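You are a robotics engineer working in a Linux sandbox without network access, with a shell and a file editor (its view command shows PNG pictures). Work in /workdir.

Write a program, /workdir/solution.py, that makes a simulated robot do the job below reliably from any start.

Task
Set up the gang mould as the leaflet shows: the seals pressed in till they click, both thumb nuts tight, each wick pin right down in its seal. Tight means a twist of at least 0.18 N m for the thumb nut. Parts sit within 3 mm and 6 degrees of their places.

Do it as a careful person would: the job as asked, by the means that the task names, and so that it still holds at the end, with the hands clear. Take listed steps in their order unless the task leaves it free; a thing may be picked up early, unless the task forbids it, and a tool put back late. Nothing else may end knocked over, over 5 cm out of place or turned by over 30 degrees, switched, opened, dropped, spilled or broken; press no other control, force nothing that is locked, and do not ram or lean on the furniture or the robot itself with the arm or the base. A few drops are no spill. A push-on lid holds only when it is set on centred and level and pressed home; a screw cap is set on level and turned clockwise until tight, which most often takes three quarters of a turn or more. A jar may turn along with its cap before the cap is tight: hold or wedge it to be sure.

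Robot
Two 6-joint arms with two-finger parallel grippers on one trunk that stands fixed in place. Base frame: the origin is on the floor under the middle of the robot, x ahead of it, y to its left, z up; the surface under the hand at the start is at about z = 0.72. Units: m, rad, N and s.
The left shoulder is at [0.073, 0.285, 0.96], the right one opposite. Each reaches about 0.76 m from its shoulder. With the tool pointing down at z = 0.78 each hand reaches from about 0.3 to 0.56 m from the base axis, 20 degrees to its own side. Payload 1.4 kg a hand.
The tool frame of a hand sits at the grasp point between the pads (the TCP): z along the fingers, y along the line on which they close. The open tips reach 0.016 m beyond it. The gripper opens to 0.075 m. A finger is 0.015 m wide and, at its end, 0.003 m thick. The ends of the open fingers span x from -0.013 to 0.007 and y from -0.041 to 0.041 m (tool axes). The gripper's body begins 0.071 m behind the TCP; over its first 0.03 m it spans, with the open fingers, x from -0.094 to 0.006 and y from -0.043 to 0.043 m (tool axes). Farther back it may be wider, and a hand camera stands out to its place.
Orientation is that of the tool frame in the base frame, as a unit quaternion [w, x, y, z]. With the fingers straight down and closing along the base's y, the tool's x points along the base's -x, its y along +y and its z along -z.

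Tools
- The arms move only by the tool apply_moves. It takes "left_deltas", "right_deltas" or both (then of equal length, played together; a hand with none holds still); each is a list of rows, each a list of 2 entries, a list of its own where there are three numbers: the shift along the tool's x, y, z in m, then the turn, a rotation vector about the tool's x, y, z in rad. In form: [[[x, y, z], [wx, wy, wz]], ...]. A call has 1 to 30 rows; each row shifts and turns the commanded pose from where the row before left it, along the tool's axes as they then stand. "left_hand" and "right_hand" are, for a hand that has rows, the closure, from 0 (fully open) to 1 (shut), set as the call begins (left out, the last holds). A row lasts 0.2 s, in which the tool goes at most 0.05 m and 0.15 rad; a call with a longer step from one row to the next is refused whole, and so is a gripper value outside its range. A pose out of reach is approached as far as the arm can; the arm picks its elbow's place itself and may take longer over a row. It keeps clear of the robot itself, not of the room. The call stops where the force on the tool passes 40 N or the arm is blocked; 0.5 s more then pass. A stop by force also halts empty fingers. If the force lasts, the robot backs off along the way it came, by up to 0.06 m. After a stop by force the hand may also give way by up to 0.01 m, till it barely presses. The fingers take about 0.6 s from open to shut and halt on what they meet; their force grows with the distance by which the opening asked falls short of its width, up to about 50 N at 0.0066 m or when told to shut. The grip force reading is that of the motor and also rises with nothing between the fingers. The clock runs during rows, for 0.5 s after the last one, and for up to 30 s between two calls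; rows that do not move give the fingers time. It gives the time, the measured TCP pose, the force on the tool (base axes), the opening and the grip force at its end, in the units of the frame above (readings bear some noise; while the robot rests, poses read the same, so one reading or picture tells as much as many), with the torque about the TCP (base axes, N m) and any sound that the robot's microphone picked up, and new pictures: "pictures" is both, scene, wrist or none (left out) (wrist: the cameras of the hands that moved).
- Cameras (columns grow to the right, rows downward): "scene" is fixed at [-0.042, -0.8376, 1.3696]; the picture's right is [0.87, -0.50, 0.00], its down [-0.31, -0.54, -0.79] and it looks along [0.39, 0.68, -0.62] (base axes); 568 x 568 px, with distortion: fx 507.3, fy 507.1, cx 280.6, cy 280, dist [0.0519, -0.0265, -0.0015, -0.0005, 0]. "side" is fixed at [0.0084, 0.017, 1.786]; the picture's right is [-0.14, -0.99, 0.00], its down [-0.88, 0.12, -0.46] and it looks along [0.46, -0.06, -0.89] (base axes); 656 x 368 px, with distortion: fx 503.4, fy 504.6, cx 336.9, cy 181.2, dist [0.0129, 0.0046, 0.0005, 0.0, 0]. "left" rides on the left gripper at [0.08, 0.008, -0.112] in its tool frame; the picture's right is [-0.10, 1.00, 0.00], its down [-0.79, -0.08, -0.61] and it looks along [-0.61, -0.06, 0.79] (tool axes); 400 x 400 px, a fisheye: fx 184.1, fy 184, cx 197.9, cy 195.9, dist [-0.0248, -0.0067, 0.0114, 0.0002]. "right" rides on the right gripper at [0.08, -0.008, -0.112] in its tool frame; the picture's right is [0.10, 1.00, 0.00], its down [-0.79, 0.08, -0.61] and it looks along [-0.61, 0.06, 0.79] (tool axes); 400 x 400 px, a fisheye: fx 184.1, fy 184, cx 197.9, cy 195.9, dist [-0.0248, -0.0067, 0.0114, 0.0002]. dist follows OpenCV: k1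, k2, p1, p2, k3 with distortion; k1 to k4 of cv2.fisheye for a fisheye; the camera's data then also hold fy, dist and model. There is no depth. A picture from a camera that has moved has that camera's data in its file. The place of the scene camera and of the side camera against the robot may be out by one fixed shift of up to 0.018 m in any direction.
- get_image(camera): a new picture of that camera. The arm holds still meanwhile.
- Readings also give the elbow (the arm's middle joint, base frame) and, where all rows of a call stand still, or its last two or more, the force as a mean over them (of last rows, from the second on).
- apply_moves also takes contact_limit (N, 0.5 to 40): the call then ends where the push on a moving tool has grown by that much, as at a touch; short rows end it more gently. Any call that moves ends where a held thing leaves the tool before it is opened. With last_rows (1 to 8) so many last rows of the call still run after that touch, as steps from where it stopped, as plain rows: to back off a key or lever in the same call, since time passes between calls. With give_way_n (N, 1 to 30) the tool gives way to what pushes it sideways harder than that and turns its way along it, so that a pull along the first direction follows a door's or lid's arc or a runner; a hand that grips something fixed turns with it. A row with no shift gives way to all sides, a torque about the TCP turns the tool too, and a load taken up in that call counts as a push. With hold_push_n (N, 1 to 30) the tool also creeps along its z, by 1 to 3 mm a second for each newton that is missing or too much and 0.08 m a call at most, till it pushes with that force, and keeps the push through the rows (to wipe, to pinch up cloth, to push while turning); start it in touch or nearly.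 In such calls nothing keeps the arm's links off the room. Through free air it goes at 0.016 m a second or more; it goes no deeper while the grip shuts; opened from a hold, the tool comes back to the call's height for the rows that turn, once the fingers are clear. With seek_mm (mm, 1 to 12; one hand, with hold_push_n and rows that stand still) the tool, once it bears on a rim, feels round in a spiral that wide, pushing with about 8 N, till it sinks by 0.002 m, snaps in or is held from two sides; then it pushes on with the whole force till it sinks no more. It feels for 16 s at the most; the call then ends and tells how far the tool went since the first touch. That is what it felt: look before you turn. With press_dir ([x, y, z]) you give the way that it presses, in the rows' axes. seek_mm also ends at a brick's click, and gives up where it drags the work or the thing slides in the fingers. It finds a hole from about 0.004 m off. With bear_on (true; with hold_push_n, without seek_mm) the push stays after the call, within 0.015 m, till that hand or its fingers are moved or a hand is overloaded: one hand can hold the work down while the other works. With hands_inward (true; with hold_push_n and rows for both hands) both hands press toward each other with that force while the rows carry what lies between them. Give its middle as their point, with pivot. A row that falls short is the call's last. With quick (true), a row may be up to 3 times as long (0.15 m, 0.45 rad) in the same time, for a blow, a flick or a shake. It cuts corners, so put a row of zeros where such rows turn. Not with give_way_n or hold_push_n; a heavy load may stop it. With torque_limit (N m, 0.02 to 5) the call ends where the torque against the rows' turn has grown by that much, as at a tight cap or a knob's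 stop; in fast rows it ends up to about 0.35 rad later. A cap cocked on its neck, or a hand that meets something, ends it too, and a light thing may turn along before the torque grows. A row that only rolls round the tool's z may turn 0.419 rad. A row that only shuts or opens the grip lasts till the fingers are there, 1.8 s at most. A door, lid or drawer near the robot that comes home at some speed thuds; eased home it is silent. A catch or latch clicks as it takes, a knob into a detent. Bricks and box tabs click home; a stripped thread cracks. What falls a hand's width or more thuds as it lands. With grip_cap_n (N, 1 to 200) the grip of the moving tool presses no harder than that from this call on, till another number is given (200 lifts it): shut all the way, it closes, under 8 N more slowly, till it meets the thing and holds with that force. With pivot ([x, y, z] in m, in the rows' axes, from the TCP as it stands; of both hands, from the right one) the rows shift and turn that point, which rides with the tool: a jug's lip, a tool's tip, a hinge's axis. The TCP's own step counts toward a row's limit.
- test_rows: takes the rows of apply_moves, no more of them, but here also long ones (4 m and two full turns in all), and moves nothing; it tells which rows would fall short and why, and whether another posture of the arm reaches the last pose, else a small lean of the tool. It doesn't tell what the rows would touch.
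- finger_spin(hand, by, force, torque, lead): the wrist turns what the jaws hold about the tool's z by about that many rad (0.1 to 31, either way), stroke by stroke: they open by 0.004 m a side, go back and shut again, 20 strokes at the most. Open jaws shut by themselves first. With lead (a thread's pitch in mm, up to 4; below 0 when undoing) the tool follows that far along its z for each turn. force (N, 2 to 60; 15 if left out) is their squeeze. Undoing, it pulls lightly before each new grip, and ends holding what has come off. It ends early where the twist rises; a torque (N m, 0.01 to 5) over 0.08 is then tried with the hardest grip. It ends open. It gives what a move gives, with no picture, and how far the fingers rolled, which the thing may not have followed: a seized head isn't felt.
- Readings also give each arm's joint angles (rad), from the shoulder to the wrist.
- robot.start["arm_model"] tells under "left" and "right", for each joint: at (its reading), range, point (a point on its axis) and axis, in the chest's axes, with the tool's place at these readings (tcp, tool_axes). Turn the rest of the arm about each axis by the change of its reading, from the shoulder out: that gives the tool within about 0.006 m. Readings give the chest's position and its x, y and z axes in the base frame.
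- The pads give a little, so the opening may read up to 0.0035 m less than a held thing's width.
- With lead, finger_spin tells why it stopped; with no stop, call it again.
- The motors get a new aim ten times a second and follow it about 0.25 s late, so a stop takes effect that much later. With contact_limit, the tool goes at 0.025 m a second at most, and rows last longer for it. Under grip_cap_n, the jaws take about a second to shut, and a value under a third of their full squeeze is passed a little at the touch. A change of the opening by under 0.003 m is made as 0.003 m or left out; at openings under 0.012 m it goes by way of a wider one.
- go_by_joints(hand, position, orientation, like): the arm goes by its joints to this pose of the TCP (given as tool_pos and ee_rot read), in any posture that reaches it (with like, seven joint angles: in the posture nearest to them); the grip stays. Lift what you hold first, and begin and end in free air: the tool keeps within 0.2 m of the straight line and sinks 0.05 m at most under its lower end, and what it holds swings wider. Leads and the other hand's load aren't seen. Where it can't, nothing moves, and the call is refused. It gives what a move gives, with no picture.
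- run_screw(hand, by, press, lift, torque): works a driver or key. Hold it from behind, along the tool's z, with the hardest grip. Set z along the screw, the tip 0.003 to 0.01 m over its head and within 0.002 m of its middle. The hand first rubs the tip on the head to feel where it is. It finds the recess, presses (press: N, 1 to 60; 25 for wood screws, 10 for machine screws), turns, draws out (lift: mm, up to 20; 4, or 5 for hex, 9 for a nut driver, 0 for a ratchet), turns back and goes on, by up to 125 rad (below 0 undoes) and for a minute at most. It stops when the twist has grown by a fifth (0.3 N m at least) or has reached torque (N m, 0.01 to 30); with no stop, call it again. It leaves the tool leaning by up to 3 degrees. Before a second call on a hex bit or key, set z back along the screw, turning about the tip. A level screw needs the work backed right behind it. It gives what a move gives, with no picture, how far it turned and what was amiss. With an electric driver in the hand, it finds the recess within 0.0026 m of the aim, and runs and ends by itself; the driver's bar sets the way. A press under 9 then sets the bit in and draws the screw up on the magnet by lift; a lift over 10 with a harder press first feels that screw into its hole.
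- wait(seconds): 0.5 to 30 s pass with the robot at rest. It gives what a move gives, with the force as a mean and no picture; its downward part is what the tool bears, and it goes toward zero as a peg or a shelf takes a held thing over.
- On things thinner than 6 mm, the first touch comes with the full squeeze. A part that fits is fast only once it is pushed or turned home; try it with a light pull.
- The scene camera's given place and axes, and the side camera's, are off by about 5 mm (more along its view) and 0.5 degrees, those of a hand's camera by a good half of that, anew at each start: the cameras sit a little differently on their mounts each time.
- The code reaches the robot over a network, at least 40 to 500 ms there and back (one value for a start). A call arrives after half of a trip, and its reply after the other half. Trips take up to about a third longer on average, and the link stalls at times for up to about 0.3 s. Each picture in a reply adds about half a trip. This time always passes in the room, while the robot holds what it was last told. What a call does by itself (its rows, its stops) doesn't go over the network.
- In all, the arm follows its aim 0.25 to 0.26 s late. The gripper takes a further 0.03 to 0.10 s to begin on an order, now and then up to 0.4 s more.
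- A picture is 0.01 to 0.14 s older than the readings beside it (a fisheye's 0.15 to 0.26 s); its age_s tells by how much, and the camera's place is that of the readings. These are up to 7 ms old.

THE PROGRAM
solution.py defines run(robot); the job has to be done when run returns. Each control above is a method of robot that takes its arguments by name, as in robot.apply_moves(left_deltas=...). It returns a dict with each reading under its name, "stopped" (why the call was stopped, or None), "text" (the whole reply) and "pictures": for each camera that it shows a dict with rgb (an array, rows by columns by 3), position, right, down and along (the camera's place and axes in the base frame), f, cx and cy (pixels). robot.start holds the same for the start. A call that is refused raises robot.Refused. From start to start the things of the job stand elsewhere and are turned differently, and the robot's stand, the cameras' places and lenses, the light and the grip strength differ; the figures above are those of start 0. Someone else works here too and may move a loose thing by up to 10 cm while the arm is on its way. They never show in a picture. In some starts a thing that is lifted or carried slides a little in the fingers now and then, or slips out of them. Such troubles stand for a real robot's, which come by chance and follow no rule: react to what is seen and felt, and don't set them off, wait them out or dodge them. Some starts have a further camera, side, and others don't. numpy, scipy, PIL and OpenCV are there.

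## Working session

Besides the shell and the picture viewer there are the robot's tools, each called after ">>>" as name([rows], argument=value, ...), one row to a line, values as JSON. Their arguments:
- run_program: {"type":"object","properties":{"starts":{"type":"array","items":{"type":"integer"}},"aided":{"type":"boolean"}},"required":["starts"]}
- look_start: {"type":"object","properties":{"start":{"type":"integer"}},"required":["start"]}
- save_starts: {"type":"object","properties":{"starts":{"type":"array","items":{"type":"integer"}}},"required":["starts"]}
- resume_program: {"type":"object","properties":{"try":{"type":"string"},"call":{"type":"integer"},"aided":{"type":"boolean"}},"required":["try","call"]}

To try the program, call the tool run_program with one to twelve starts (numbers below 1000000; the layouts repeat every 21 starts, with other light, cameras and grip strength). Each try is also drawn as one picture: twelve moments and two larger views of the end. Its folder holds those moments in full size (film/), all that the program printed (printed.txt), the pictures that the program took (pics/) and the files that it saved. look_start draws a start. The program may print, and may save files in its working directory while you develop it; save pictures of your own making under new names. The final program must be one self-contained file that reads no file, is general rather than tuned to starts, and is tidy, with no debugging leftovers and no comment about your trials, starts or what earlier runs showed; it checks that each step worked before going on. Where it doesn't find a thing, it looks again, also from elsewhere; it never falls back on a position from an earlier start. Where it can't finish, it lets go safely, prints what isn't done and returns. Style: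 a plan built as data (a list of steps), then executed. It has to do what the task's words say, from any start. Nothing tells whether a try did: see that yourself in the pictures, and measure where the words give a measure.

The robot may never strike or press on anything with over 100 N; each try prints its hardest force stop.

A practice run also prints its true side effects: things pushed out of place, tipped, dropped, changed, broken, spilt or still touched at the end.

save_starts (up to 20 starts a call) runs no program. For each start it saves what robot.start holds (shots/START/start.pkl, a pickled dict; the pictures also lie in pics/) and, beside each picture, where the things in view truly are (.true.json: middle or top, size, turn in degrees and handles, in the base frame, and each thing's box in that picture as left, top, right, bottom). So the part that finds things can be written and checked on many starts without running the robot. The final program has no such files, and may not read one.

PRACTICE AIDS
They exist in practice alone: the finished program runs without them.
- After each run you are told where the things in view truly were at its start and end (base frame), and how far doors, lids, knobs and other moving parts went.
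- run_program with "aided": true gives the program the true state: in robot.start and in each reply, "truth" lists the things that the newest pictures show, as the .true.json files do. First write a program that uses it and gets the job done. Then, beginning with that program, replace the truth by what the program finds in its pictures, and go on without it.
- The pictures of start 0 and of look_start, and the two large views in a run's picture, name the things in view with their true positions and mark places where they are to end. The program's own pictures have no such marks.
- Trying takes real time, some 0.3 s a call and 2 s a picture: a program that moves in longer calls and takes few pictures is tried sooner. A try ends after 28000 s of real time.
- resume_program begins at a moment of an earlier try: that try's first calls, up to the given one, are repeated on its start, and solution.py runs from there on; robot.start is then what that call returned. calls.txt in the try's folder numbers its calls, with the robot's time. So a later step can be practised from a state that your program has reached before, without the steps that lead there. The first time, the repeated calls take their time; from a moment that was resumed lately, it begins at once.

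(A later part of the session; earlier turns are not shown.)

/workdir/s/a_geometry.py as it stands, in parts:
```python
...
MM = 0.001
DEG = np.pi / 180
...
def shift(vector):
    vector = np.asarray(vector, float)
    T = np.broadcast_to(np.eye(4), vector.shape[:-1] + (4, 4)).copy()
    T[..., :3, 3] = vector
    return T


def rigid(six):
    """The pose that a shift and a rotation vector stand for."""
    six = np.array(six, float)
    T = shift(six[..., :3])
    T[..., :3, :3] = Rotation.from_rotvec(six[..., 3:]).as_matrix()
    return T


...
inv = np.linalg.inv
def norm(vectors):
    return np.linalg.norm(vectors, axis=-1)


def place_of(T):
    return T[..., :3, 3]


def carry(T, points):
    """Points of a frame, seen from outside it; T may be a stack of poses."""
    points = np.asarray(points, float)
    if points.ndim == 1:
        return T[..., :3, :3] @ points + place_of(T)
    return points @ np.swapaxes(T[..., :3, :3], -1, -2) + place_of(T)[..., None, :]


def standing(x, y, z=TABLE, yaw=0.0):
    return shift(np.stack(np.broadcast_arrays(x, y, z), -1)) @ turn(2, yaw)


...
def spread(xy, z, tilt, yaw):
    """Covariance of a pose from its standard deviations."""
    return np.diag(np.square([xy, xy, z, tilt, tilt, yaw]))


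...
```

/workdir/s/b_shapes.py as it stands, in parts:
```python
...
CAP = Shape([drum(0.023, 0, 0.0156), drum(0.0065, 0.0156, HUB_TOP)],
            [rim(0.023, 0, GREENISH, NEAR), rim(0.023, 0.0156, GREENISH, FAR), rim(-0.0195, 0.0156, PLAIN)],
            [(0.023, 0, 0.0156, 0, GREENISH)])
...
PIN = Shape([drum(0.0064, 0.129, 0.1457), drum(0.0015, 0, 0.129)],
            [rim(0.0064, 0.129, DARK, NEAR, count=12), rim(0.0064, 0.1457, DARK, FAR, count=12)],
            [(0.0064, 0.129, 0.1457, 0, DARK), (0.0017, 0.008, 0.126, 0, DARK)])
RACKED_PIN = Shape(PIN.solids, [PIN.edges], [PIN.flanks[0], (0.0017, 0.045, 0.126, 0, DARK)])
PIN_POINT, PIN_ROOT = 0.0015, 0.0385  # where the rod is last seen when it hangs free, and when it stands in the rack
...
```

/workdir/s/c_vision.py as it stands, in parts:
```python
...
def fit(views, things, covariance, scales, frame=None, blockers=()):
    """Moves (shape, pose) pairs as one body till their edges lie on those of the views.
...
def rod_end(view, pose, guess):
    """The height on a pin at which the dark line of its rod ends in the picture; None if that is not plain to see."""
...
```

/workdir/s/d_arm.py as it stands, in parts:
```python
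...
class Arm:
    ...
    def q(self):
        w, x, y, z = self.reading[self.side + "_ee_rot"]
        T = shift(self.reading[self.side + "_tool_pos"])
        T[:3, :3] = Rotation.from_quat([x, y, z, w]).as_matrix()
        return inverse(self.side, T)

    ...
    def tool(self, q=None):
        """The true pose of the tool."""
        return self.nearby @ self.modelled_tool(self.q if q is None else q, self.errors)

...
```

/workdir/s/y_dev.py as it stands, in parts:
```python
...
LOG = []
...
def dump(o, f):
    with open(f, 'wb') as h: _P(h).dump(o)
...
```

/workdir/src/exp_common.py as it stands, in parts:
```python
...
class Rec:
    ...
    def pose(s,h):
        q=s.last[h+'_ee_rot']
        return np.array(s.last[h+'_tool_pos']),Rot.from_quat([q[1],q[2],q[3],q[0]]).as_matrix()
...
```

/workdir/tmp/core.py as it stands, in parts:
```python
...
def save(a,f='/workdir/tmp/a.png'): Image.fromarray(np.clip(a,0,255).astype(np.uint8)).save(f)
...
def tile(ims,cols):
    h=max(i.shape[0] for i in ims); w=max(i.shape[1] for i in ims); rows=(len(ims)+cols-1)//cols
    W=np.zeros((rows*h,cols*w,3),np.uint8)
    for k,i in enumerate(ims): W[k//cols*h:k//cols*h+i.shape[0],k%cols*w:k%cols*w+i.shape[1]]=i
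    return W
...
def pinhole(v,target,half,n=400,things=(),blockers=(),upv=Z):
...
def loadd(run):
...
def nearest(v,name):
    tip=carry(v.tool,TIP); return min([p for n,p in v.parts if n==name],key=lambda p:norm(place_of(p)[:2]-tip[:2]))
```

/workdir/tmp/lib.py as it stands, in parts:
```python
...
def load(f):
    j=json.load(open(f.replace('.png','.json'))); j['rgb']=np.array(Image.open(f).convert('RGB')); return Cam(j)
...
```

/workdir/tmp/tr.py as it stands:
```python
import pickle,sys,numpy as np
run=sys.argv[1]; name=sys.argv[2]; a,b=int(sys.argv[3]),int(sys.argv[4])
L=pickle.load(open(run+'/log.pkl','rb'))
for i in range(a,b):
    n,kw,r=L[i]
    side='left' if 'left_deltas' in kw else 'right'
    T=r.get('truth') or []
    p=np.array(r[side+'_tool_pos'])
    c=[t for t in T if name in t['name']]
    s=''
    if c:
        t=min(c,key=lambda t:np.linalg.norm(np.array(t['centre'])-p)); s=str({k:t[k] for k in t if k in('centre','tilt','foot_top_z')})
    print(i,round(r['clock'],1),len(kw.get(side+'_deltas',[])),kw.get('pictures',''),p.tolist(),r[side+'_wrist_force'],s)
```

View /workdir/tmp/a.png

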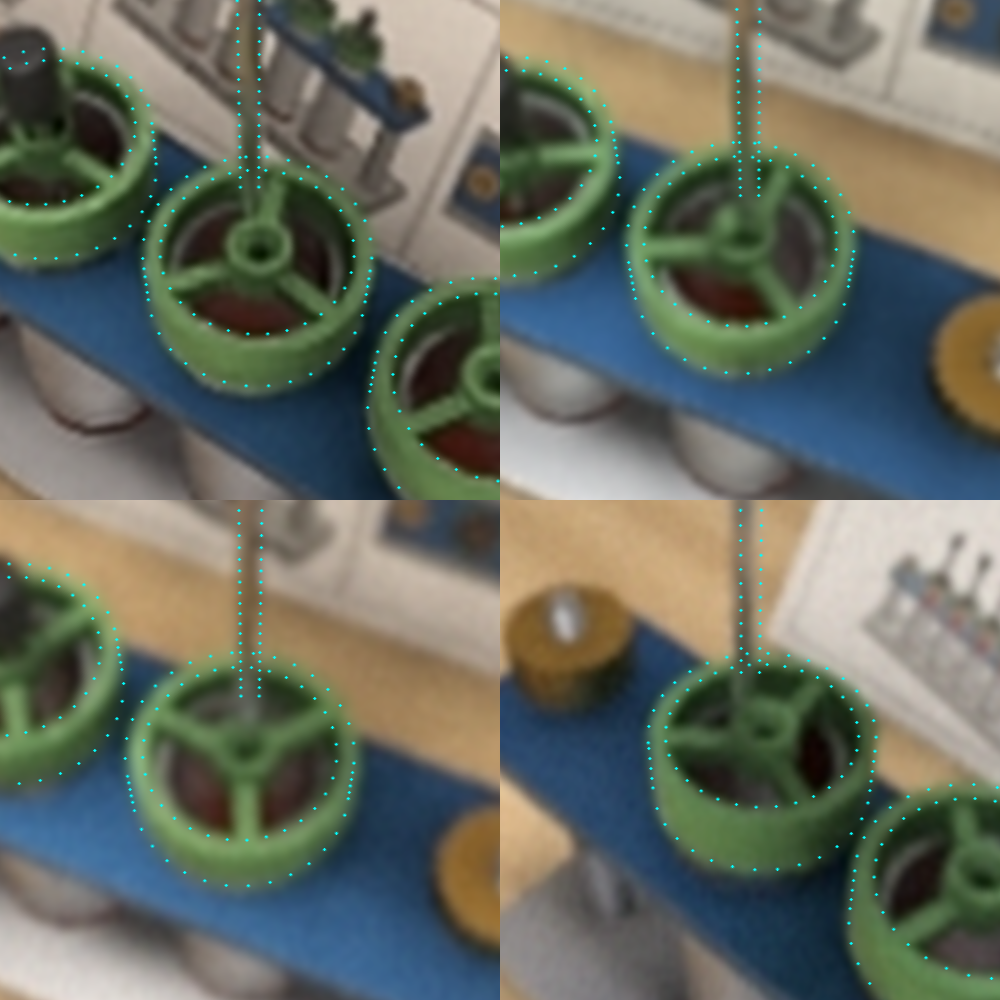

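```bash
cd /workdir && cat > tmp/pins.py <<'E'
exec(open('/workdir/tmp/core.py').read())
for run in sys.argv[1:]:
    D=loadd(run); LOG=pickle.load(open(run+'/log.pkl','rb')); L=[l for l in open(run+'/notes.txt') if not l.startswith('   !')]
    p0=[t for t in LOG[0][2]['truth'] if t['name']=='clamp plate'][0]['centre']; tb=standing(p0[0]+.135,p0[1]-.0003)
    for i,l in enumerate(L):
        if not l.startswith(('move pin','drag')): continue
        j=next((k for k in range(i+1,len(L)) if L[k].startswith(('move','TROUBLE','== ck'))),len(L))
        looks=[int(x.split()[1]) for x in L[i:j] if x.startswith('   look')]
        rods=[x.split()[1] for x in L[i:j] if x.startswith('   rod')]
        s=''
        for c in looks[2:5]:
            n=min(k for k in D if k>c) if any(k>c for k in D) else c
            v=D[c]; G=tb@inv(v.base); p=nearest(v,'pin'); m=carry(G@p,[0,0,.0729])
            T=min([t for t in LOG[c][2]['truth'] if 'pin' in t['name']],key=lambda t:norm(t['centre']-m))
            a=m-carry(G,v.eye); a[2]=0; a/=norm(a); e=T['centre']-m
            s+=' | %5.1f %5.1f %5.1f t%d/%.1f'%(e@a*1e3,e@np.cross(Z,a)*1e3,e[2]*1e3,T.get('tilt',0),np.arccos(p[2,2])/DEG)
        cap=[x for x in L[i:j] if 'locate cap' in x]
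        print(run[-2:],l.split()[4] if l[0]=='m' else 'drag',s,'|',' '.join(rods),cap and cap[0].split(' [')[1].strip(),L[j][:8],LOG[looks[-1]][2]['truth'] and '')
E
python tmp/pins.py runs/021_start{64,67,69,72,75,77,79,81}; python -c "
import pickle;L=pickle.load(open('/workdir/runs/021_start72/log.pkl','rb'));print([t for t in L[613][2]['truth'] if 'pin' in t['name']])"
```

```text
64 40.0,  |   2.8   2.5   2.4 t2/1.0 |   2.3   0.6   1.9 t1/0.4 |   2.0   2.4  -0.7 t1/0.4 | -5.0 -2.5 -2.0 1.8, 2.3, -3.1] == ck 58 
64 30.0,  |  -1.0  -0.1   2.6 t1/0.9 |  -0.7   2.0   3.1 t1/0.4 |  -1.4   2.0   1.3 t1/0.2 | -2.5 -1.0 0.0 2.0, -0.1, -1.8] == ck 61 
64 25.0,  |   0.7  -1.1   1.1 t1/0.4 |   0.9   1.5   0.6 t1/0.6 |   0.6   1.8   0.0 t1/0.2 | -0.5 -1.0 -1.0 0.4, 0.6, -1.8] == ck 63 
64 20.0,  |  -1.7  -1.0   2.6 t1/0.6 |  -1.1   0.8   3.3 t1/0.4 |  -2.2   2.0   2.3 t1/0.5 | -1.0 -1.5 0.0 1.4, -0.6, -2.3] == ck 66 
67 drag  |  -1.4  -1.3   1.8 t0/0.7 |   0.0   0.9   2.4 t1/0.3 |  -1.1   0.5   4.1 t1/0.3 | -0.5 -1.0 -1.0 -2.0 0.3, 0.2, -3.9] move cap 
67 45.0,  |  -1.9  -1.8   1.1 t0/0.9 |  -1.5   0.9   1.9 t1/0.4 |  -1.5   1.3   1.4 t0/0.8 | -0.5 0.0 -1.5 0.2, 0.2, -0.3] == ck 59 
67 40.0,  |  -2.5  -2.1   3.1 t1/0.7 |  -1.3   0.3   1.8 t1/0.6 |  -2.3   1.2   1.8 t1/0.6 | -1.0 -0.5 -0.5 0.5, 1.1, -1.0] == ck 61 
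67 35.0,  |  -0.0  -1.8   1.5 t1/0.6 |   0.6   0.4   0.4 t1/0.7 |   0.7   0.2   0.5 t1/0.8 | -1.5 -0.5 -1.0 -0.2, -0.7, -0.2] TROUBLE  
69 drag  |   3.0   1.7   4.4 t1/0.5 |   2.2   1.2   2.9 t1/0.5 |   2.2   1.3   5.6 t1/0.3 | -2.5 0.0 -3.0 -1.0 3.5, -1.9, -6.4] move cap 
69 45.0,  |  -0.2   1.2   3.0 t0/0.8 |  -0.9   0.7   1.5 t1/0.3 |  -1.6   2.5  -0.3 t1/0.8 | 0.0 0.0 -2.0 0.7, 0.9, -1.4] == ck 55 
69 40.0,  |  -1.1  -1.1   2.7 t0/0.6 |  -1.0   1.2   2.1 t0/0.6 |  -1.2   2.2   0.2 t0/0.6 | -1.0 -1.0 -1.5 1.0, -0.2, -1.0] == ck 58 
69 30.0,  |   0.2  -1.5   1.4 t0/0.6 |   1.0   0.0   1.0 t0/0.3 |  -0.8   2.3   0.2 t1/0.8 | -2.0 -0.5 -1.0 0.8, 0.5, -1.1] == ck 60 
69 25.0,  |   0.4   0.8   1.8 t0/0.5 |  -0.6   1.0   1.9 t0/0.7 |  -1.0   2.0   0.7 t1/0.6 | -3.0 -2.0 -2.5 0.9, 0.1, -1.2] == ck 63 
72 drag  |  -2.1  -0.4   2.3 t0/0.7 |  -0.4   2.2   2.8 t1/0.5 |  -1.3   2.1   6.7 t2/0.4 | -2.5 -1.5 -2.0 -1.0 -1.0, -2.7, -3.1] move cap 
72 40.0,  |  -1.9   1.4   1.9 t1/0.5 |  -0.8   0.9   2.1 t1/0.2 |  -1.8   0.2  -1.2 t1/0.5 | -2.0 -1.5 -1.5 0.5, 1.2, -1.6] == ck 54 
72 35.0,  |  -1.9   0.6   4.3 t1/0.7 |  -1.1   1.8   1.8 t0/0.2 |  -1.2   0.8  -0.4 t1/0.2 | -3.0 -1.5 -1.5 1.2, 0.1, -0.9] == ck 57 
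72 30.0,  |  -3.2   2.2   4.5 t0/0.3 |  -3.7   1.3   1.7 t0/0.2 |  -1.7   1.3   1.0 t1/0.5 | -1.5 1.0 -4.0 0.4, 1.0, -1.3] == ck 59 
72 25.0,  |   5.5   0.8  -1.9 t1/0.3 |   4.5  -0.3  -5.2 t1/0.3 |   3.9   1.5  -5.1 t2/0.3 | -8.0 -4.0 2.5 1.0, 0.2, -1.9] TROUBLE  
75 30.0,  |  -2.7  -1.1   2.2 t0/0.7 |  -2.9   0.6   2.3 t0/0.7 |  -1.5   2.2   1.5 t0/0.5 | -4.5 -4.5 -1.5 0.8, 1.1, -2.3] == ck 56 
75 25.0,  |  -3.1  -0.9   1.9 t0/0.4 |  -2.2   0.7   1.7 t0/0.7 |  -1.4   1.5   0.5 t1/0.7 | -3.0 -5.0 0.5 0.4, 0.2, -0.8] == ck 59 
75 25.0,  |  -4.6  -1.7   3.6 t0/0.2 |  -5.0   0.2   2.4 t1/0.8 |  -3.5   0.8   2.1 t1/0.8 | 0.0 3.0 -5.5 2.3, 0.6, -2.3] == ck 62 
75 25.0,  |   2.1  -1.3  -4.0 t1/0.2 |   2.8   0.9  -4.5 t2/0.7 |   3.1   1.7  -4.7 t2/0.9 | -7.5 -4.5 1.5 1.7, -0.3, -2.6] TROUBLE  
77 drag  |  -0.4  -2.0   1.1 t0/0.9 |   0.7   3.1   1.1 t0/0.6 |  -1.1   1.7   4.4 t1/0.2 | -1.5 -0.5 -1.0 -2.5 1.8, -1.4, -5.1] move cap 
77 50.0,  |   1.3   1.0   2.5 t2/1.2 |   1.9   0.6   0.2 t1/0.8 |   1.8   0.8  -1.0 t1/0.6 | -4.5 -2.5 -2.0 0.1, -0.5, -0.2] TROUBLE  
79 40.0,  |   1.5   0.4   1.8 t1/0.7 |   1.5   0.3   0.8 t1/0.6 |   2.4   0.4  -1.4 t1/0.4 | -5.5 -3.5 -2.5 0.6, -0.2, -0.3] == ck 53 
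79 30.0,  |  -0.7  -1.7   2.2 t1/1.1 |   0.1   0.9   1.3 t1/0.6 |  -0.3   1.7  -0.6 t1/0.5 | -2.0 -0.5 -1.0 0.6, 0.6, -1.1] == ck 55 
79 25.0,  |  -0.9   0.6   3.1 t1/0.5 |  -0.9   1.3   2.0 t0/0.6 |  -1.6   1.6   0.4 t0/0.4 | -2.0 -2.5 -1.5 0.6, 0.3, -1.0] == ck 58 
79 20.0,  |  -0.8  -0.6   2.9 t1/0.7 |  -0.7   1.4   2.3 t1/0.4 |  -1.1   1.9   1.9 t0/0.6 | -2.0 -3.0 1.0 -0.4, -0.4, -0.4] == ck 60 
81 30.0,  |  -0.4  -0.3   0.4 t1/0.7 |  -0.8   0.2   1.4 t1/1.0 |  -1.9   1.4   1.4 t0/0.6 | -3.0 -1.5 0.5 1.0, 1.0, -2.0] == ck 51 
81 25.0,  |  -0.5   0.2   1.1 t1/0.6 |  -1.2  -0.3   2.2 t1/0.4 |  -1.9  -0.5   1.6 t0/0.5 | -3.0 -2.5 -0.5 0.7, 0.3, -1.8] == ck 53 
81 25.0,  |  -1.1   0.0   1.5 t0/0.5 |  -0.9  -0.4   0.8 t1/0.5 |  -2.1   1.0   1.6 t0/0.6 | -0.5 4.5 -1.5 0.8, -0.0, -2.0] == ck 56 
81 25.0,  |   1.5   1.1  -1.8 t1/0.7 |   2.1  -1.4  -0.1 t1/0.9 |   1.6  -0.5   0.1 t0/0.3 | -7.0 -2.5 -1.5 1.9, -0.5, -1.9] == ck 58 
[{'name': 'wick pin', 'centre': [0.474, 0.045, 0.808], 'size': [0.013, 0.013, 0.146], 'yaw': -53.0, 'tilt': 1, 'foot_top_z': [0.735, 0.881]}, {'name': 'wick pin', 'centre': [0.475, -0.009, 0.808], 'size': [0.013, 0.013, 0.146], 'yaw': -63.0, 'tilt': 1, 'foot_top_z': [0.735, 0.881]}, {'name': 'wick pin', 'centre': [0.474, -0.063, 0.808], 'size': [0.013, 0.013, 0.146], 'yaw': -51.0, 'tilt': 1, 'foot_top_z': [0.735, 0.881]}, {'name': 'wick pin', 'centre': [0.476, -0.116, 0.933], 'size': [0.013, 0.013, 0.146], 'yaw': -62.0, 'tilt': 2, 'foot_top_z': [0.86, 1.006]}]
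```

```bash
cd /workdir && cat > tmp/v1.py <<'E'
exec(open('/workdir/tmp/core.py').read())
ims=[]
for s,calls in ((72,(599,601)),(75,(623,625)),(67,(619,621))):
    D=loadd('runs/021_start%d'%s)
    for c in calls:
        v=D[c]; p=nearest(v,'pin')
        ims.append(pinhole(v,carry(p,[0,0,.07]),.085,520,[(RACKED_PIN,p)]))
save(tile(ims[0::2]+ims[1::2],3))
E
python tmp/v1.py; cat s/e_finding.py | sed -n '/^def find_rack/,/^def /p;/^def sight/,/^def /p'
```

```text
def sight(view, landmarks, slack, scales, blockers=()):
    """Corrects a view's camera pose by the landmarks in it; `slack` is how far it may be out (m, rad)."""
    match = fit([view], landmarks, spread(slack[0], slack[0], slack[1], slack[1]), scales, view.pose, blockers)
    if match.support < 0.4 or match.count * match.support < 40:
        return None
    view.pose = view.pose @ inv(match.pose) @ view.pose
    return match


def calibrate(arm, views, landmarks, rough):
def find_rack(scores):
    """The place where four pin heads stand in a row."""
    best = (0, None)
    for yaw in np.arange(-30, 31) * DEG:
        holes = carry(turn(2, yaw), RACK_HOLES[:, None] * Y)[:, :2] / CELL
        row = np.min([cv2.warpAffine(scores, np.array([[1, 0, -j], [0, 1, -i]]), scores.shape[::-1]) for i, j in holes], 0)
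        if row.max() > best[0]:
            best = row.max(), standing(*GRID.reshape(-1, 2)[row.argmax()], TABLE, yaw)
    if best[0] < 0.2:
        raise Trouble("the pins are not in view")
    return best[1]
```

View /workdir/tmp/a.png

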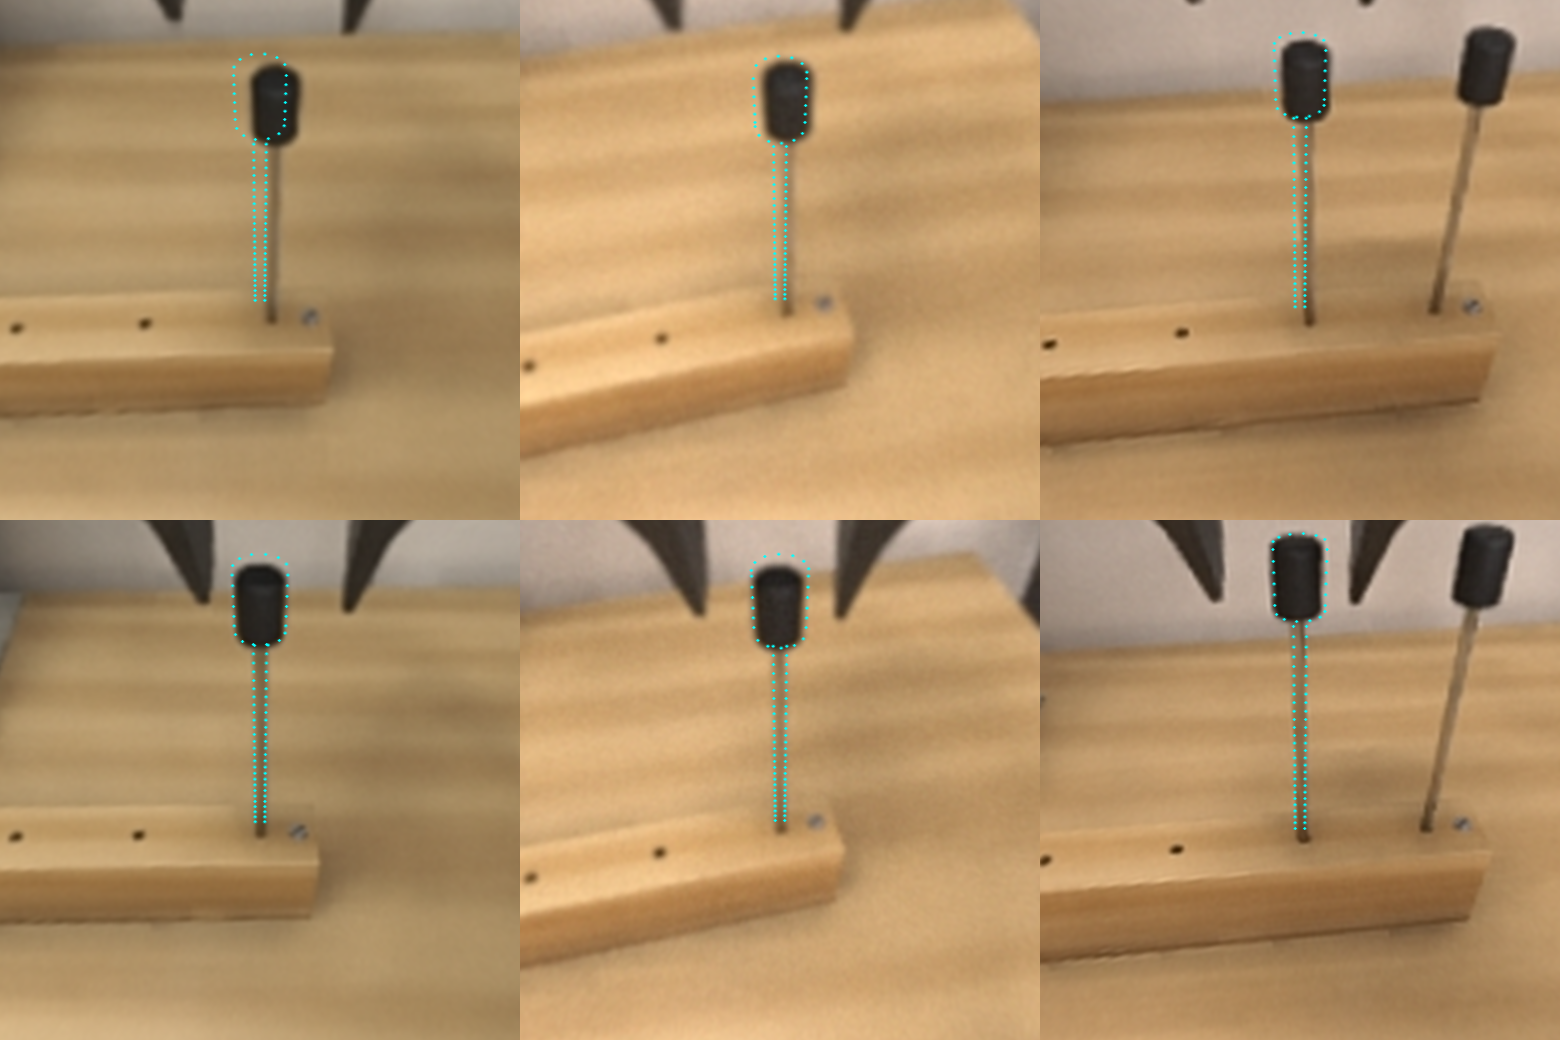

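```bash
cd /workdir && for s in 69 79; do echo "=== $s"; awk '/^move pin/{n++} {if(n>=1)print}' runs/021_start$s/notes.txt | grep -E 'move|over|  at|seen|locate cap|== ck' | cut -c1-130; done; python tmp/tr.py runs/021_start69 pin 618 630; python tmp/tr.py runs/021_start79 pin 596 608
```

```text
=== 69
move pin right [2.02, 45.0, 0.0, 41.96] [565.1, -361.4, 720.3] True
   locate cap 70 0.64 [0.7, 0.9, -1.4]
   over [0.2, 0.4, 6.2] [-0.3, 0.3, 4.8]
   at [12.5, 15.7, 21.3] [-43.1, -48.9] [-0.1, 1.5, 10.6] 11.8
   at [12.2, 15.5, 15.9] [-41.5, -46.2] [-5.0, -4.9, 13.6] 11.8
   at [12.2, 16.0, 15.4] [-41.2, -46.8] [-6.3, -5.8, 18.5] 11.8
  seen pin 28 0.39 [0.6, -0.1, -0.3, -37.0, 31.1, 0.0]
== ck 556 t 1271.8 push_pin
move pin right [1.57, 40.0, 0.0, 41.96] [563.4, -266.5, 724.0] True
   locate cap 70 0.71 [1.0, -0.2, -1.0]
   over [-0.4, 0.2, 6.0] [0.1, 1.9, -0.1]
   at [-2.6, -1.9, -2.2] [6.9, 2.7] [2.7, 2.9, 8.7] 11.8
   at [-2.4, 0.5, -3.2] [7.4, 1.7] [-5.9, -4.8, 12.8] 11.8
  seen pin 26 0.81 [0.3, -0.0, -2.2, -10.7, 22.3, 0.0]
== ck 582 t 1324.1 push_pin
move pin right [1.13, 30.0, 0.0, 31.96] [565.8, -311.0, 724.0] True
   locate cap 70 0.63 [0.8, 0.5, -1.1]
   over [-0.4, 0.4, 6.6] [-0.4, 0.9, -6.7]
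   at [-4.5, -2.9, -2.4] [17.3, 6.9] [-7.7, -4.0, 7.0] 11.8
   at [-5.1, -2.7, -2.6] [19.1, 7.5] [0.5, 2.6, 12.3] 11.8
  seen pin 26 0.81 [0.2, -0.1, -1.7, 3.9, 9.9, 0.0]
== ck 608 t 1376.3 push_pin
move pin right [0.87, 25.0, 10.0, 31.96] [562.1, -220.6, 724.0] True
   locate cap 70 0.56 [0.9, 0.1, -1.2]
   over [-0.4, 0.6, 6.4] [0.3, -0.2, -3.0]
   at [-3.3, -2.0, -3.4] [12.5, 4.9] [-3.0, -1.4, 8.4] 11.8
   at [-5.3, -1.2, -4.0] [17.8, 2.9] [-5.0, -2.0, 9.9] 11.8
  seen pin 24 0.54 [-0.2, 0.0, -0.6, 10.6, -12.4, 0.0]
== ck 630 t 1418.8 push_pin
=== 79
move pin right [1.57, 40.0, 0.0, 47.98] [495.3, -353.5, 724.0] True
   locate cap 69 0.57 [0.6, -0.2, -0.3]
   over [-0.7, 0.2, 2.2] [-1.5, 3.4, -2.7]
   at [6.4, 7.9, 7.9] [-23.9, -21.9] [2.7, 1.7, 8.8] 11.8
   at [7.4, 8.2, 6.9] [-25.7, -22.6] [-3.0, -4.0, 12.8] 11.8
   at [8.3, 8.4, 6.4] [-29.1, -25.9] [-5.7, -5.3, 15.3] 11.8
  seen pin 26 0.23 [-0.1, -0.4, -0.4, 35.2, -23.3, 0.0]
== ck 532 t 1112.2 push_pin
move pin right [1.05, 30.0, 0.0, 37.98] [495.5, -306.6, 724.0] True
   locate cap 71 0.58 [0.6, 0.6, -1.1]
   over [1.0, 0.0, 5.1] [-1.4, 1.7, -2.6]
   at [-3.3, -3.4, -2.0] [8.5, 10.1] [1.7, 2.3, 10.5] 11.8
   at [-3.3, -4.2, -2.8] [5.9, 9.9] [2.6, 2.8, 14.1] 11.8
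  seen pin 26 0.81 [-0.0, 0.1, -1.6, -3.3, -0.5, -0.0]
== ck 557 t 1155.8 push_pin
move pin right [0.71, 25.0, 10.0, 37.98] [496.0, -261.9, 724.0] True
   locate cap 72 0.53 [0.6, 0.3, -1.0]
   over [-1.3, -0.4, 7.2] [-1.7, 3.9, 0.8]
   at [-2.8, -2.5, -2.6] [5.6, 6.7] [1.3, 2.1, 9.6] 11.8
   at [-3.2, -3.6, -3.2] [7.2, 7.7] [1.8, 1.7, 13.3] 11.8
  seen pin 24 0.92 [0.2, 0.0, -2.2, -3.5, 9.4, 0.0]
== ck 583 t 1201.0 push_pin
move pin right [0.55, 20.0, 10.0, 27.98] [497.6, -216.1, 724.0] True
   locate cap 71 0.49 [-0.4, -0.4, -0.4]
   over [0.0, 0.9, 5.8] [3.3, -1.6, 1.2]
   at [-2.9, -1.6, -2.5] [2.7, 3.5] [2.8, 3.0, 8.9] 11.8
   at [-3.5, -2.5, -3.5] [6.9, 4.0] [-1.8, -1.1, 12.1] 11.8
  seen pin 24 0.58 [0.1, -0.1, -1.2, 8.7, -10.2, -0.0]
== ck 608 t 1243.1 push_pin
618 1394.1 1 wrist [0.4445, -0.3039, 0.9127] [1.9, 0.0, -0.4] {'centre': [0.441, -0.304, 0.841], 'tilt': 0, 'foot_top_z': [0.768, 0.914]}
619 1397.7 10  [0.4789, -0.0638, 1.026] [-11.4, -5.0, -6.5] {'centre': [0.476, -0.068, 0.953], 'tilt': 1, 'foot_top_z': [0.88, 1.026]}
620 1399.8 6  [0.4782, -0.0622, 1.0104] [7.2, 4.4, 3.8] {'centre': [0.474, -0.066, 0.936], 'tilt': 1, 'foot_top_z': [0.863, 1.009]}
621 1400.8 1 wrist [0.4782, -0.0621, 1.0101] [2.4, 1.9, 1.3] {'centre': [0.474, -0.066, 0.936], 'tilt': 1, 'foot_top_z': [0.863, 1.009]}
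622 1403.4 6  [0.4783, -0.0622, 1.0089] [3.5, 3.1, 1.5] {'centre': [0.475, -0.065, 0.935], 'tilt': 1, 'foot_top_z': [0.862, 1.008]}
623 1406.3 10  [0.4789, -0.0627, 0.9863] [3.4, 3.0, 2.3] {'centre': [0.475, -0.066, 0.912], 'tilt': 0, 'foot_top_z': [0.839, 0.985]}
624 1409.8 13  [0.4791, -0.0622, 0.8919] [5.8, 4.0, 1.0] {'centre': [0.477, -0.066, 0.818], 'tilt': 1, 'foot_top_z': [0.745, 0.891]}
625 1411.7 5  [0.476, -0.0637, 0.8797] [-3.0, -1.4, 8.4] {'centre': [0.474, -0.067, 0.808], 'tilt': 1, 'foot_top_z': [0.735, 0.881]}
626 1413.0 2  [0.4747, -0.0632, 0.879] [-5.0, -2.0, 9.9] {'centre': [0.474, -0.067, 0.808], 'tilt': 1, 'foot_top_z': [0.735, 0.881]}
627 1414.4 2  [0.4768, -0.0637, 0.8817] [6.9, 6.0, 4.3] {'centre': [0.474, -0.067, 0.808], 'tilt': 1, 'foot_top_z': [0.735, 0.881]}
628 1415.8 2  [0.4764, -0.0635, 0.8813] [0.7, 1.7, 1.3] {'centre': [0.474, -0.066, 0.808], 'tilt': 1, 'foot_top_z': [0.735, 0.881]}
629 1417.7 5  [0.4638, -0.0736, 0.9099] [-0.8, -0.8, -1.7] {'centre': [0.474, -0.066, 0.808], 'tilt': 1, 'foot_top_z': [0.735, 0.881]}
596 1222.7 1 wrist [0.3874, -0.3075, 0.9081] [2.0, -0.2, 0.8] {'centre': [0.388, -0.307, 0.841], 'tilt': 1, 'foot_top_z': [0.767, 0.914]}
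597 1225.9 10  [0.4198, -0.07, 1.023] [-6.5, -3.5, -4.6] {'centre': [0.419, -0.065, 0.955], 'tilt': 1, 'foot_top_z': [0.881, 1.028]}
598 1227.8 6  [0.4205, -0.0701, 1.0066] [3.7, 2.3, 1.7] {'centre': [0.42, -0.066, 0.938], 'tilt': 0, 'foot_top_z': [0.865, 1.011]}
599 1228.6 1 wrist [0.4205, -0.0701, 1.0064] [2.9, 1.4, 1.9] {'centre': [0.42, -0.066, 0.938], 'tilt': 0, 'foot_top_z': [0.865, 1.011]}
600 1230.8 6  [0.4237, -0.0702, 1.0043] [3.5, 3.0, 1.9] {'centre': [0.423, -0.066, 0.935], 'tilt': 1, 'foot_top_z': [0.862, 1.008]}
601 1233.2 9  [0.4246, -0.07, 0.9843] [0.8, 1.0, 1.0] {'centre': [0.424, -0.065, 0.915], 'tilt': 1, 'foot_top_z': [0.842, 0.989]}
602 1236.5 13  [0.4257, -0.0681, 0.8863] [-0.5, 1.6, 0.4] {'centre': [0.427, -0.064, 0.818], 'tilt': 1, 'foot_top_z': [0.744, 0.891]}
603 1237.5 2  [0.422, -0.0706, 0.8759] [2.8, 3.0, 8.9] {'centre': [0.423, -0.067, 0.808], 'tilt': 1, 'foot_top_z': [0.735, 0.881]}
604 1238.3 1  [0.4221, -0.0714, 0.8749] [-1.8, -1.1, 12.1] {'centre': [0.423, -0.067, 0.808], 'tilt': 1, 'foot_top_z': [0.735, 0.881]}
605 1239.4 2  [0.422, -0.0696, 0.8764] [-1.6, -0.9, 0.6] {'centre': [0.423, -0.067, 0.808], 'tilt': 1, 'foot_top_z': [0.735, 0.881]}
606 1240.6 2  [0.4198, -0.0717, 0.8734] [0.1, 0.9, 0.5] {'centre': [0.424, -0.067, 0.808], 'tilt': 1, 'foot_top_z': [0.735, 0.881]}
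607 1242.3 5  [0.4075, -0.0784, 0.9065] [1.0, -0.2, -1.5] {'centre': [0.424, -0.067, 0.808], 'tilt': 1, 'foot_top_z': [0.735, 0.881]}
```

```bash
cd /workdir && python tmp/tr.py runs/021_start69 pin 544 557; python tmp/tr.py runs/021_start79 pin 520 533; python tmp/tr.py runs/021_start77 pin 623 629; cat > tmp/v1.py <<'E'
exec(open('/workdir/tmp/core.py').read())
ims=[]
for s,last in ((69,556),(79,532)):
    D=loadd('runs/021_start%d'%s); ks=[k for k in D if k<=last][-2:]
    for c in ks:
        v=D[c]; caps=[(CAP,q) for n,q in v.parts if n=='cap' and q[2,3]>.8]; cap=max(caps,key=lambda c:c[1][1,3])
        ims.append(pinhole(v,carry(cap[1],[0,0,.025]),.04,480,[(PIN,nearest(v,'pin')),cap] if c==ks[0] else []))
save(tile(ims,2))
E
python tmp/v1.py
```

```text
544 1248.9 14  [0.4696, 0.0957, 1.0243] [-3.7, -3.5, -1.6] {'centre': [0.475, 0.094, 0.95], 'tilt': 1, 'foot_top_z': [0.877, 1.023]}
545 1251.0 6  [0.4681, 0.0976, 1.0071] [0.7, 1.3, -0.6] {'centre': [0.471, 0.096, 0.932], 'tilt': 1, 'foot_top_z': [0.859, 1.005]}
546 1252.0 1 wrist [0.468, 0.0976, 1.0073] [0.7, 0.1, -1.2] {'centre': [0.471, 0.096, 0.932], 'tilt': 1, 'foot_top_z': [0.859, 1.005]}
547 1254.5 6  [0.4712, 0.0978, 1.0086] [2.6, 2.7, 0.0] {'centre': [0.474, 0.098, 0.934], 'tilt': 1, 'foot_top_z': [0.86, 1.007]}
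548 1257.4 10  [0.4709, 0.0974, 0.9994] [1.8, 2.0, 3.8] {'centre': [0.474, 0.098, 0.925], 'tilt': 1, 'foot_top_z': [0.852, 0.998]}
549 1260.8 13  [0.4802, 0.1068, 0.9248] [-0.6, -0.4, 3.4] {'centre': [0.476, 0.098, 0.853], 'tilt': 9, 'foot_top_z': [0.78, 0.926]}
550 1263.1 7  [0.4769, 0.1056, 0.9042] [-0.1, 1.5, 10.6] {'centre': [0.473, 0.096, 0.835], 'tilt': 10, 'foot_top_z': [0.761, 0.908]}
551 1264.2 1  [0.4768, 0.1059, 0.8989] [-5.0, -4.9, 13.6] {'centre': [0.473, 0.095, 0.83], 'tilt': 10, 'foot_top_z': [0.757, 0.903]}
552 1265.2 1  [0.4768, 0.1063, 0.8984] [-6.3, -5.8, 18.5] {'centre': [0.473, 0.095, 0.83], 'tilt': 10, 'foot_top_z': [0.757, 0.903]}
553 1267.1 5  [0.4783, 0.1054, 0.8962] [-1.4, -1.6, -0.8] {'centre': [0.473, 0.094, 0.823], 'tilt': 10, 'foot_top_z': [0.75, 0.896]}
554 1268.9 2  [0.4786, 0.1051, 0.896] [0.4, 0.3, -0.7] {'centre': [0.471, 0.093, 0.822], 'tilt': 8, 'foot_top_z': [0.749, 0.896]}
555 1270.8 5  [0.4576, 0.0857, 0.9158] [1.2, 1.6, 0.4] {'centre': [0.471, 0.093, 0.822], 'tilt': 8, 'foot_top_z': [0.749, 0.896]}
556 1271.8 1 wrist [0.4576, 0.0856, 0.9157] [2.3, 1.6, -0.2] {'centre': [0.471, 0.093, 0.822], 'tilt': 8, 'foot_top_z': [0.749, 0.896]}
520 1092.8 14  [0.4214, 0.0889, 1.0223] [-7.1, -8.9, -5.4] {'centre': [0.423, 0.097, 0.952], 'tilt': 0, 'foot_top_z': [0.879, 1.025]}
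521 1094.6 6  [0.421, 0.0895, 1.0074] [2.5, 2.2, 1.4] {'centre': [0.423, 0.097, 0.936], 'tilt': 1, 'foot_top_z': [0.863, 1.009]}
522 1095.4 1 wrist [0.4209, 0.0895, 1.0072] [1.2, 1.6, 0.2] {'centre': [0.423, 0.097, 0.936], 'tilt': 1, 'foot_top_z': [0.863, 1.009]}
523 1097.6 6  [0.4245, 0.09, 1.0001] [1.8, 1.4, -0.1] {'centre': [0.425, 0.099, 0.929], 'tilt': 1, 'foot_top_z': [0.856, 1.002]}
524 1100.0 9  [0.4252, 0.09, 0.995] [0.8, 2.0, 5.6] {'centre': [0.426, 0.099, 0.925], 'tilt': 0, 'foot_top_z': [0.852, 0.998]}
525 1103.3 13  [0.4301, 0.0976, 0.8949] [-1.0, -1.2, 1.5] {'centre': [0.424, 0.095, 0.827], 'tilt': 11, 'foot_top_z': [0.754, 0.9]}
526 1105.1 6  [0.427, 0.0956, 0.8853] [2.7, 1.7, 8.8] {'centre': [0.423, 0.094, 0.819], 'tilt': 10, 'foot_top_z': [0.746, 0.892]}
527 1106.0 1  [0.4277, 0.0958, 0.8843] [-3.0, -4.0, 12.8] {'centre': [0.423, 0.094, 0.819], 'tilt': 11, 'foot_top_z': [0.746, 0.892]}
528 1106.8 1  [0.4282, 0.0956, 0.8837] [-5.7, -5.3, 15.3] {'centre': [0.423, 0.094, 0.819], 'tilt': 11, 'foot_top_z': [0.746, 0.892]}
529 1108.5 5  [0.4278, 0.0979, 0.8874] [-1.0, -1.6, 0.7] {'centre': [0.423, 0.095, 0.819], 'tilt': 11, 'foot_top_z': [0.746, 0.892]}
530 1109.7 2  [0.4268, 0.0961, 0.8843] [-0.1, -0.5, 0.9] {'centre': [0.422, 0.094, 0.819], 'tilt': 10, 'foot_top_z': [0.746, 0.893]}
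531 1111.3 5  [0.4089, 0.0775, 0.9129] [2.9, 1.9, 0.2] {'centre': [0.422, 0.094, 0.819], 'tilt': 10, 'foot_top_z': [0.746, 0.893]}
532 1112.2 1 wrist [0.409, 0.0774, 0.9126] [0.9, 1.6, -0.8] {'centre': [0.422, 0.094, 0.819], 'tilt': 10, 'foot_top_z': [0.746, 0.893]}
623 1275.3 6  [0.5104, 0.1009, 1.0277] [-7.8, -5.9, -4.4] {'centre': [0.522, 0.097, 0.935], 'tilt': 1, 'foot_top_z': [0.862, 1.008]}
624 1276.1 1 wrist [0.51, 0.1013, 1.0281] [0.1, -0.8, -1.3] {'centre': [0.522, 0.097, 0.935], 'tilt': 1, 'foot_top_z': [0.862, 1.008]}
625 1278.2 6  [0.5143, 0.1016, 1.0249] [-1.9, -0.2, -1.4] {'centre': [0.526, 0.098, 0.932], 'tilt': 0, 'foot_top_z': [0.859, 1.005]}
626 1280.1 6  [0.515, 0.101, 1.0275] [2.1, 2.8, 1.1] {'centre': [0.527, 0.097, 0.935], 'tilt': 0, 'foot_top_z': [0.861, 1.008]}
627 1282.7 10  [0.5149, 0.1013, 1.017] [-0.2, 1.2, 2.2] {'centre': [0.528, 0.098, 0.925], 'tilt': 0, 'foot_top_z': [0.852, 0.998]}
628 1286.0 13  [0.5398, 0.1251, 0.9979] [-2.2, -0.8, 8.0] {'centre': [0.542, 0.11, 0.913], 'tilt': 19, 'foot_top_z': [0.842, 0.985]}
```

View /workdir/tmp/a.png

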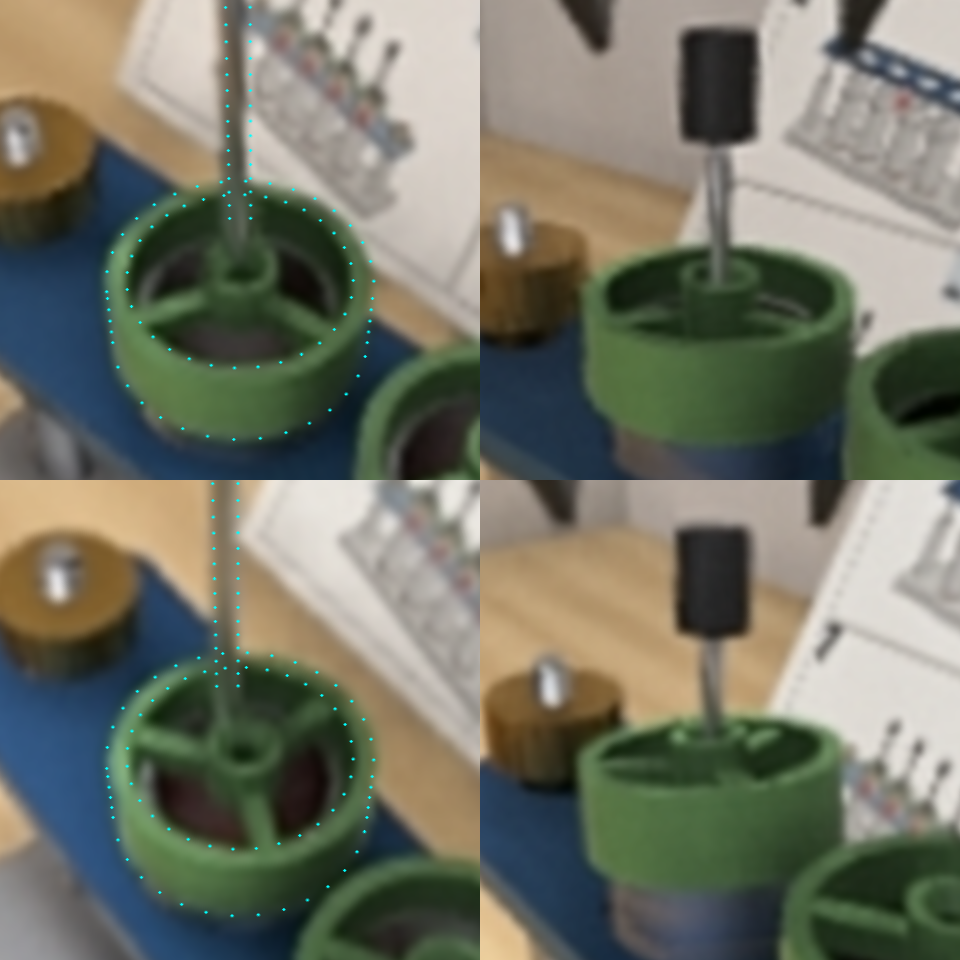

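```bash
cd /workdir && sed -n '/JOINT_STIFFNESS =/p' s/*.py; cat > tmp/pins2.py <<'E'
exec(open('/workdir/tmp/core.py').read())
def pull(view, match, pose, expected, sd):
    seen = rod_end(view, pose, expected)
    if seen is None: return
    end, axis = carry(pose, expected * Z), pose[:3, 2]
    ray = (end - view.eye) / norm(end - view.eye)
    normal = axis - (axis @ ray) * ray
    slope = (np.array([normal, np.cross(end - place_of(match.pose), normal)]) @ match.pose[:3, :3]).ravel()
    gain = match.covariance @ slope / (slope @ match.covariance @ slope + (sd * MM * norm(normal)) ** 2)
    match.pose = match.pose @ rigid(gain * (normal @ axis) * (seen - expected))
def rd(r): 
    w,x,y,z=r['right_ee_rot']; T=shift(r['right_tool_pos']); T[:3,:3]=Rotation.from_quat([x,y,z,w]).as_matrix(); return T
C=[]
for run in sys.argv[1:]:
    D=loadd(run); LOG=pickle.load(open(run+'/log.pkl','rb')); L=[l for l in open(run+'/notes.txt') if not l.startswith('   !')]
    p0=[t for t in LOG[0][2]['truth'] if t['name']=='clamp plate'][0]['centre']; tb=standing(p0[0]+.135,p0[1]-.0003)
    for i,l in enumerate(L):
        if not l.startswith(('move pin','drag')): continue
        looks=[int(x.split()[1]) for x in L[i:i+30] if x.startswith('   look')][:4]
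        g=D[looks[3]]; G=tb@inv(g.base); p=nearest(g,'pin'); m=carry(G@p,[0,0,.0729])
        T=min([t for t in LOG[looks[3]][2]['truth'] if 'pin' in t['name']],key=lambda t:norm(t['centre']-m))
        head=carry(inv(G@g.tool),carry(G@p,[0,0,.137])+T['centre']-m)
        k=next(k for k in range(looks[1],looks[2]) if 'grip_cap_n' in LOG[k][1]); v=D[looks[1]]
        true=carry(v.tool@inv(rd(LOG[looks[1]][2]))@rd(LOG[k][2]),head)
        V=[D[c] for c in looks[:2]]; p=min([q for n,q in V[0].parts if n=='pin'],key=lambda q:norm(carry(q,[0,0,.137])-true))
        C.append((run[-2:],V,p,true,[(PIN,q) for n,q in V[0].parts if n=='pin' and q is not p]))
pickle.dump([(n,[v.__dict__ for v in V],p,t) for n,V,p,t,_ in C],open('tmp/pins2.pkl','wb'))
def variant(V,p,sd,zs,root=PIN_ROOT,reset=False):
    for v in V:
        if reset: p=p.copy(); p[2,3]=.724
        m=fit([v],[(RACKED_PIN,p)],spread(.004,zs,1e-5,1e-5),(6,4,3,2,1.5,1))
        if sd: pull(v,m,m.pose,root,sd)
        p=m.pose
    return p
for name,args in dict(now=(.4,.003),none=(0,.003),none1=(0,.001),sd2=(2,.003),sd2r=(2,.002,.037,True),sd1r=(1,.002,.036,True),r35=(.4,.003,.0355),none0=(0,.0003)).items():
    E=[]
    for n,V,p,true,_ in C:
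        h=carry(variant(V,p,*args),[0,0,.137]); ray=h-V[1].eye; ray/=norm(ray); E.append((true-h)@ray*1e3)
    print(name,np.round([np.mean(E),np.std(E)],1),np.round(E).astype(int).tolist())
E
python tmp/pins2.py runs/021_start{64,67,69,72,75,77,79,81} runs/018_start10
```

```text
JOINT_STIFFNESS = np.array([80, 80, 80, 10, 10, 10.0])
now [-0.7  2.4] [3, -2, 0, -5, -1, -1, -1, -1, 0, 0, -2, 0, -2, -2, -2, -2, -4, 6, -2, -3, -6, 6, -1, 2, 2, 0, -3, -3, -1, -2, -1, 2, 1, -1, 1, 0]
none [-2.1  2.5] [-1, -2, 0, -6, 0, 0, -1, 1, 0, 1, -2, 0, -4, -2, -3, -4, -1, -6, -6, -7, -4, -6, -1, -2, -3, 1, -5, -5, -1, -4, -1, -6, 2, 0, 2, -4]
none1 [0.5 1.8] [3, 1, 1, -3, 1, 1, 0, 2, 1, 1, 0, 2, 0, 0, -3, 2, 4, 1, -2, -2, 0, -2, 1, 2, 0, 3, 1, 0, 0, -2, 1, -2, 4, 3, 3, -2]
sd2 [-1.9  2.2] [0, -1, 0, -6, 0, 0, -1, 0, 0, 1, -2, 0, -3, -2, -3, -3, -2, -4, -5, -6, -5, -4, -1, 0, -2, 1, -4, -5, -1, -4, -1, -4, 2, 0, 2, -3]
sd2r [-0.9  1.8] [1, 0, 0, -4, 0, 0, 0, 1, 2, 2, -1, 0, -2, -2, -2, -2, 0, 1, -4, -4, -3, -4, -1, 0, -1, 1, -3, -3, 0, -3, -1, -3, 2, 1, 2, -2]
sd1r [-2.   1.7] [0, -2, -1, -5, -2, -2, -2, -1, 1, -1, -3, -1, -3, -3, -3, -3, -3, 1, -4, -5, -5, -3, -3, -1, -1, 0, -3, -3, -1, -4, 0, -3, 0, 0, 0, -3]
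r35 [-4.4  1.8] [-1, -5, -3, -8, -4, -5, -5, -4, -4, -5, -6, -4, -6, -5, -6, -6, -8, -1, -6, -7, -6, -2, -5, -2, -2, -3, -6, -6, -4, -6, -3, -2, -3, -4, -1, -3]
none0 [1.9 2.5] [6, 2, 2, -2, 5, 5, 0, 4, 0, -2, 4, 3, 2, 3, -2, 5, 5, 2, 0, -1, 0, -1, 2, -3, 6, 4, 2, 1, 1, -1, 2, -1, 4, 5, 5, 1]
```

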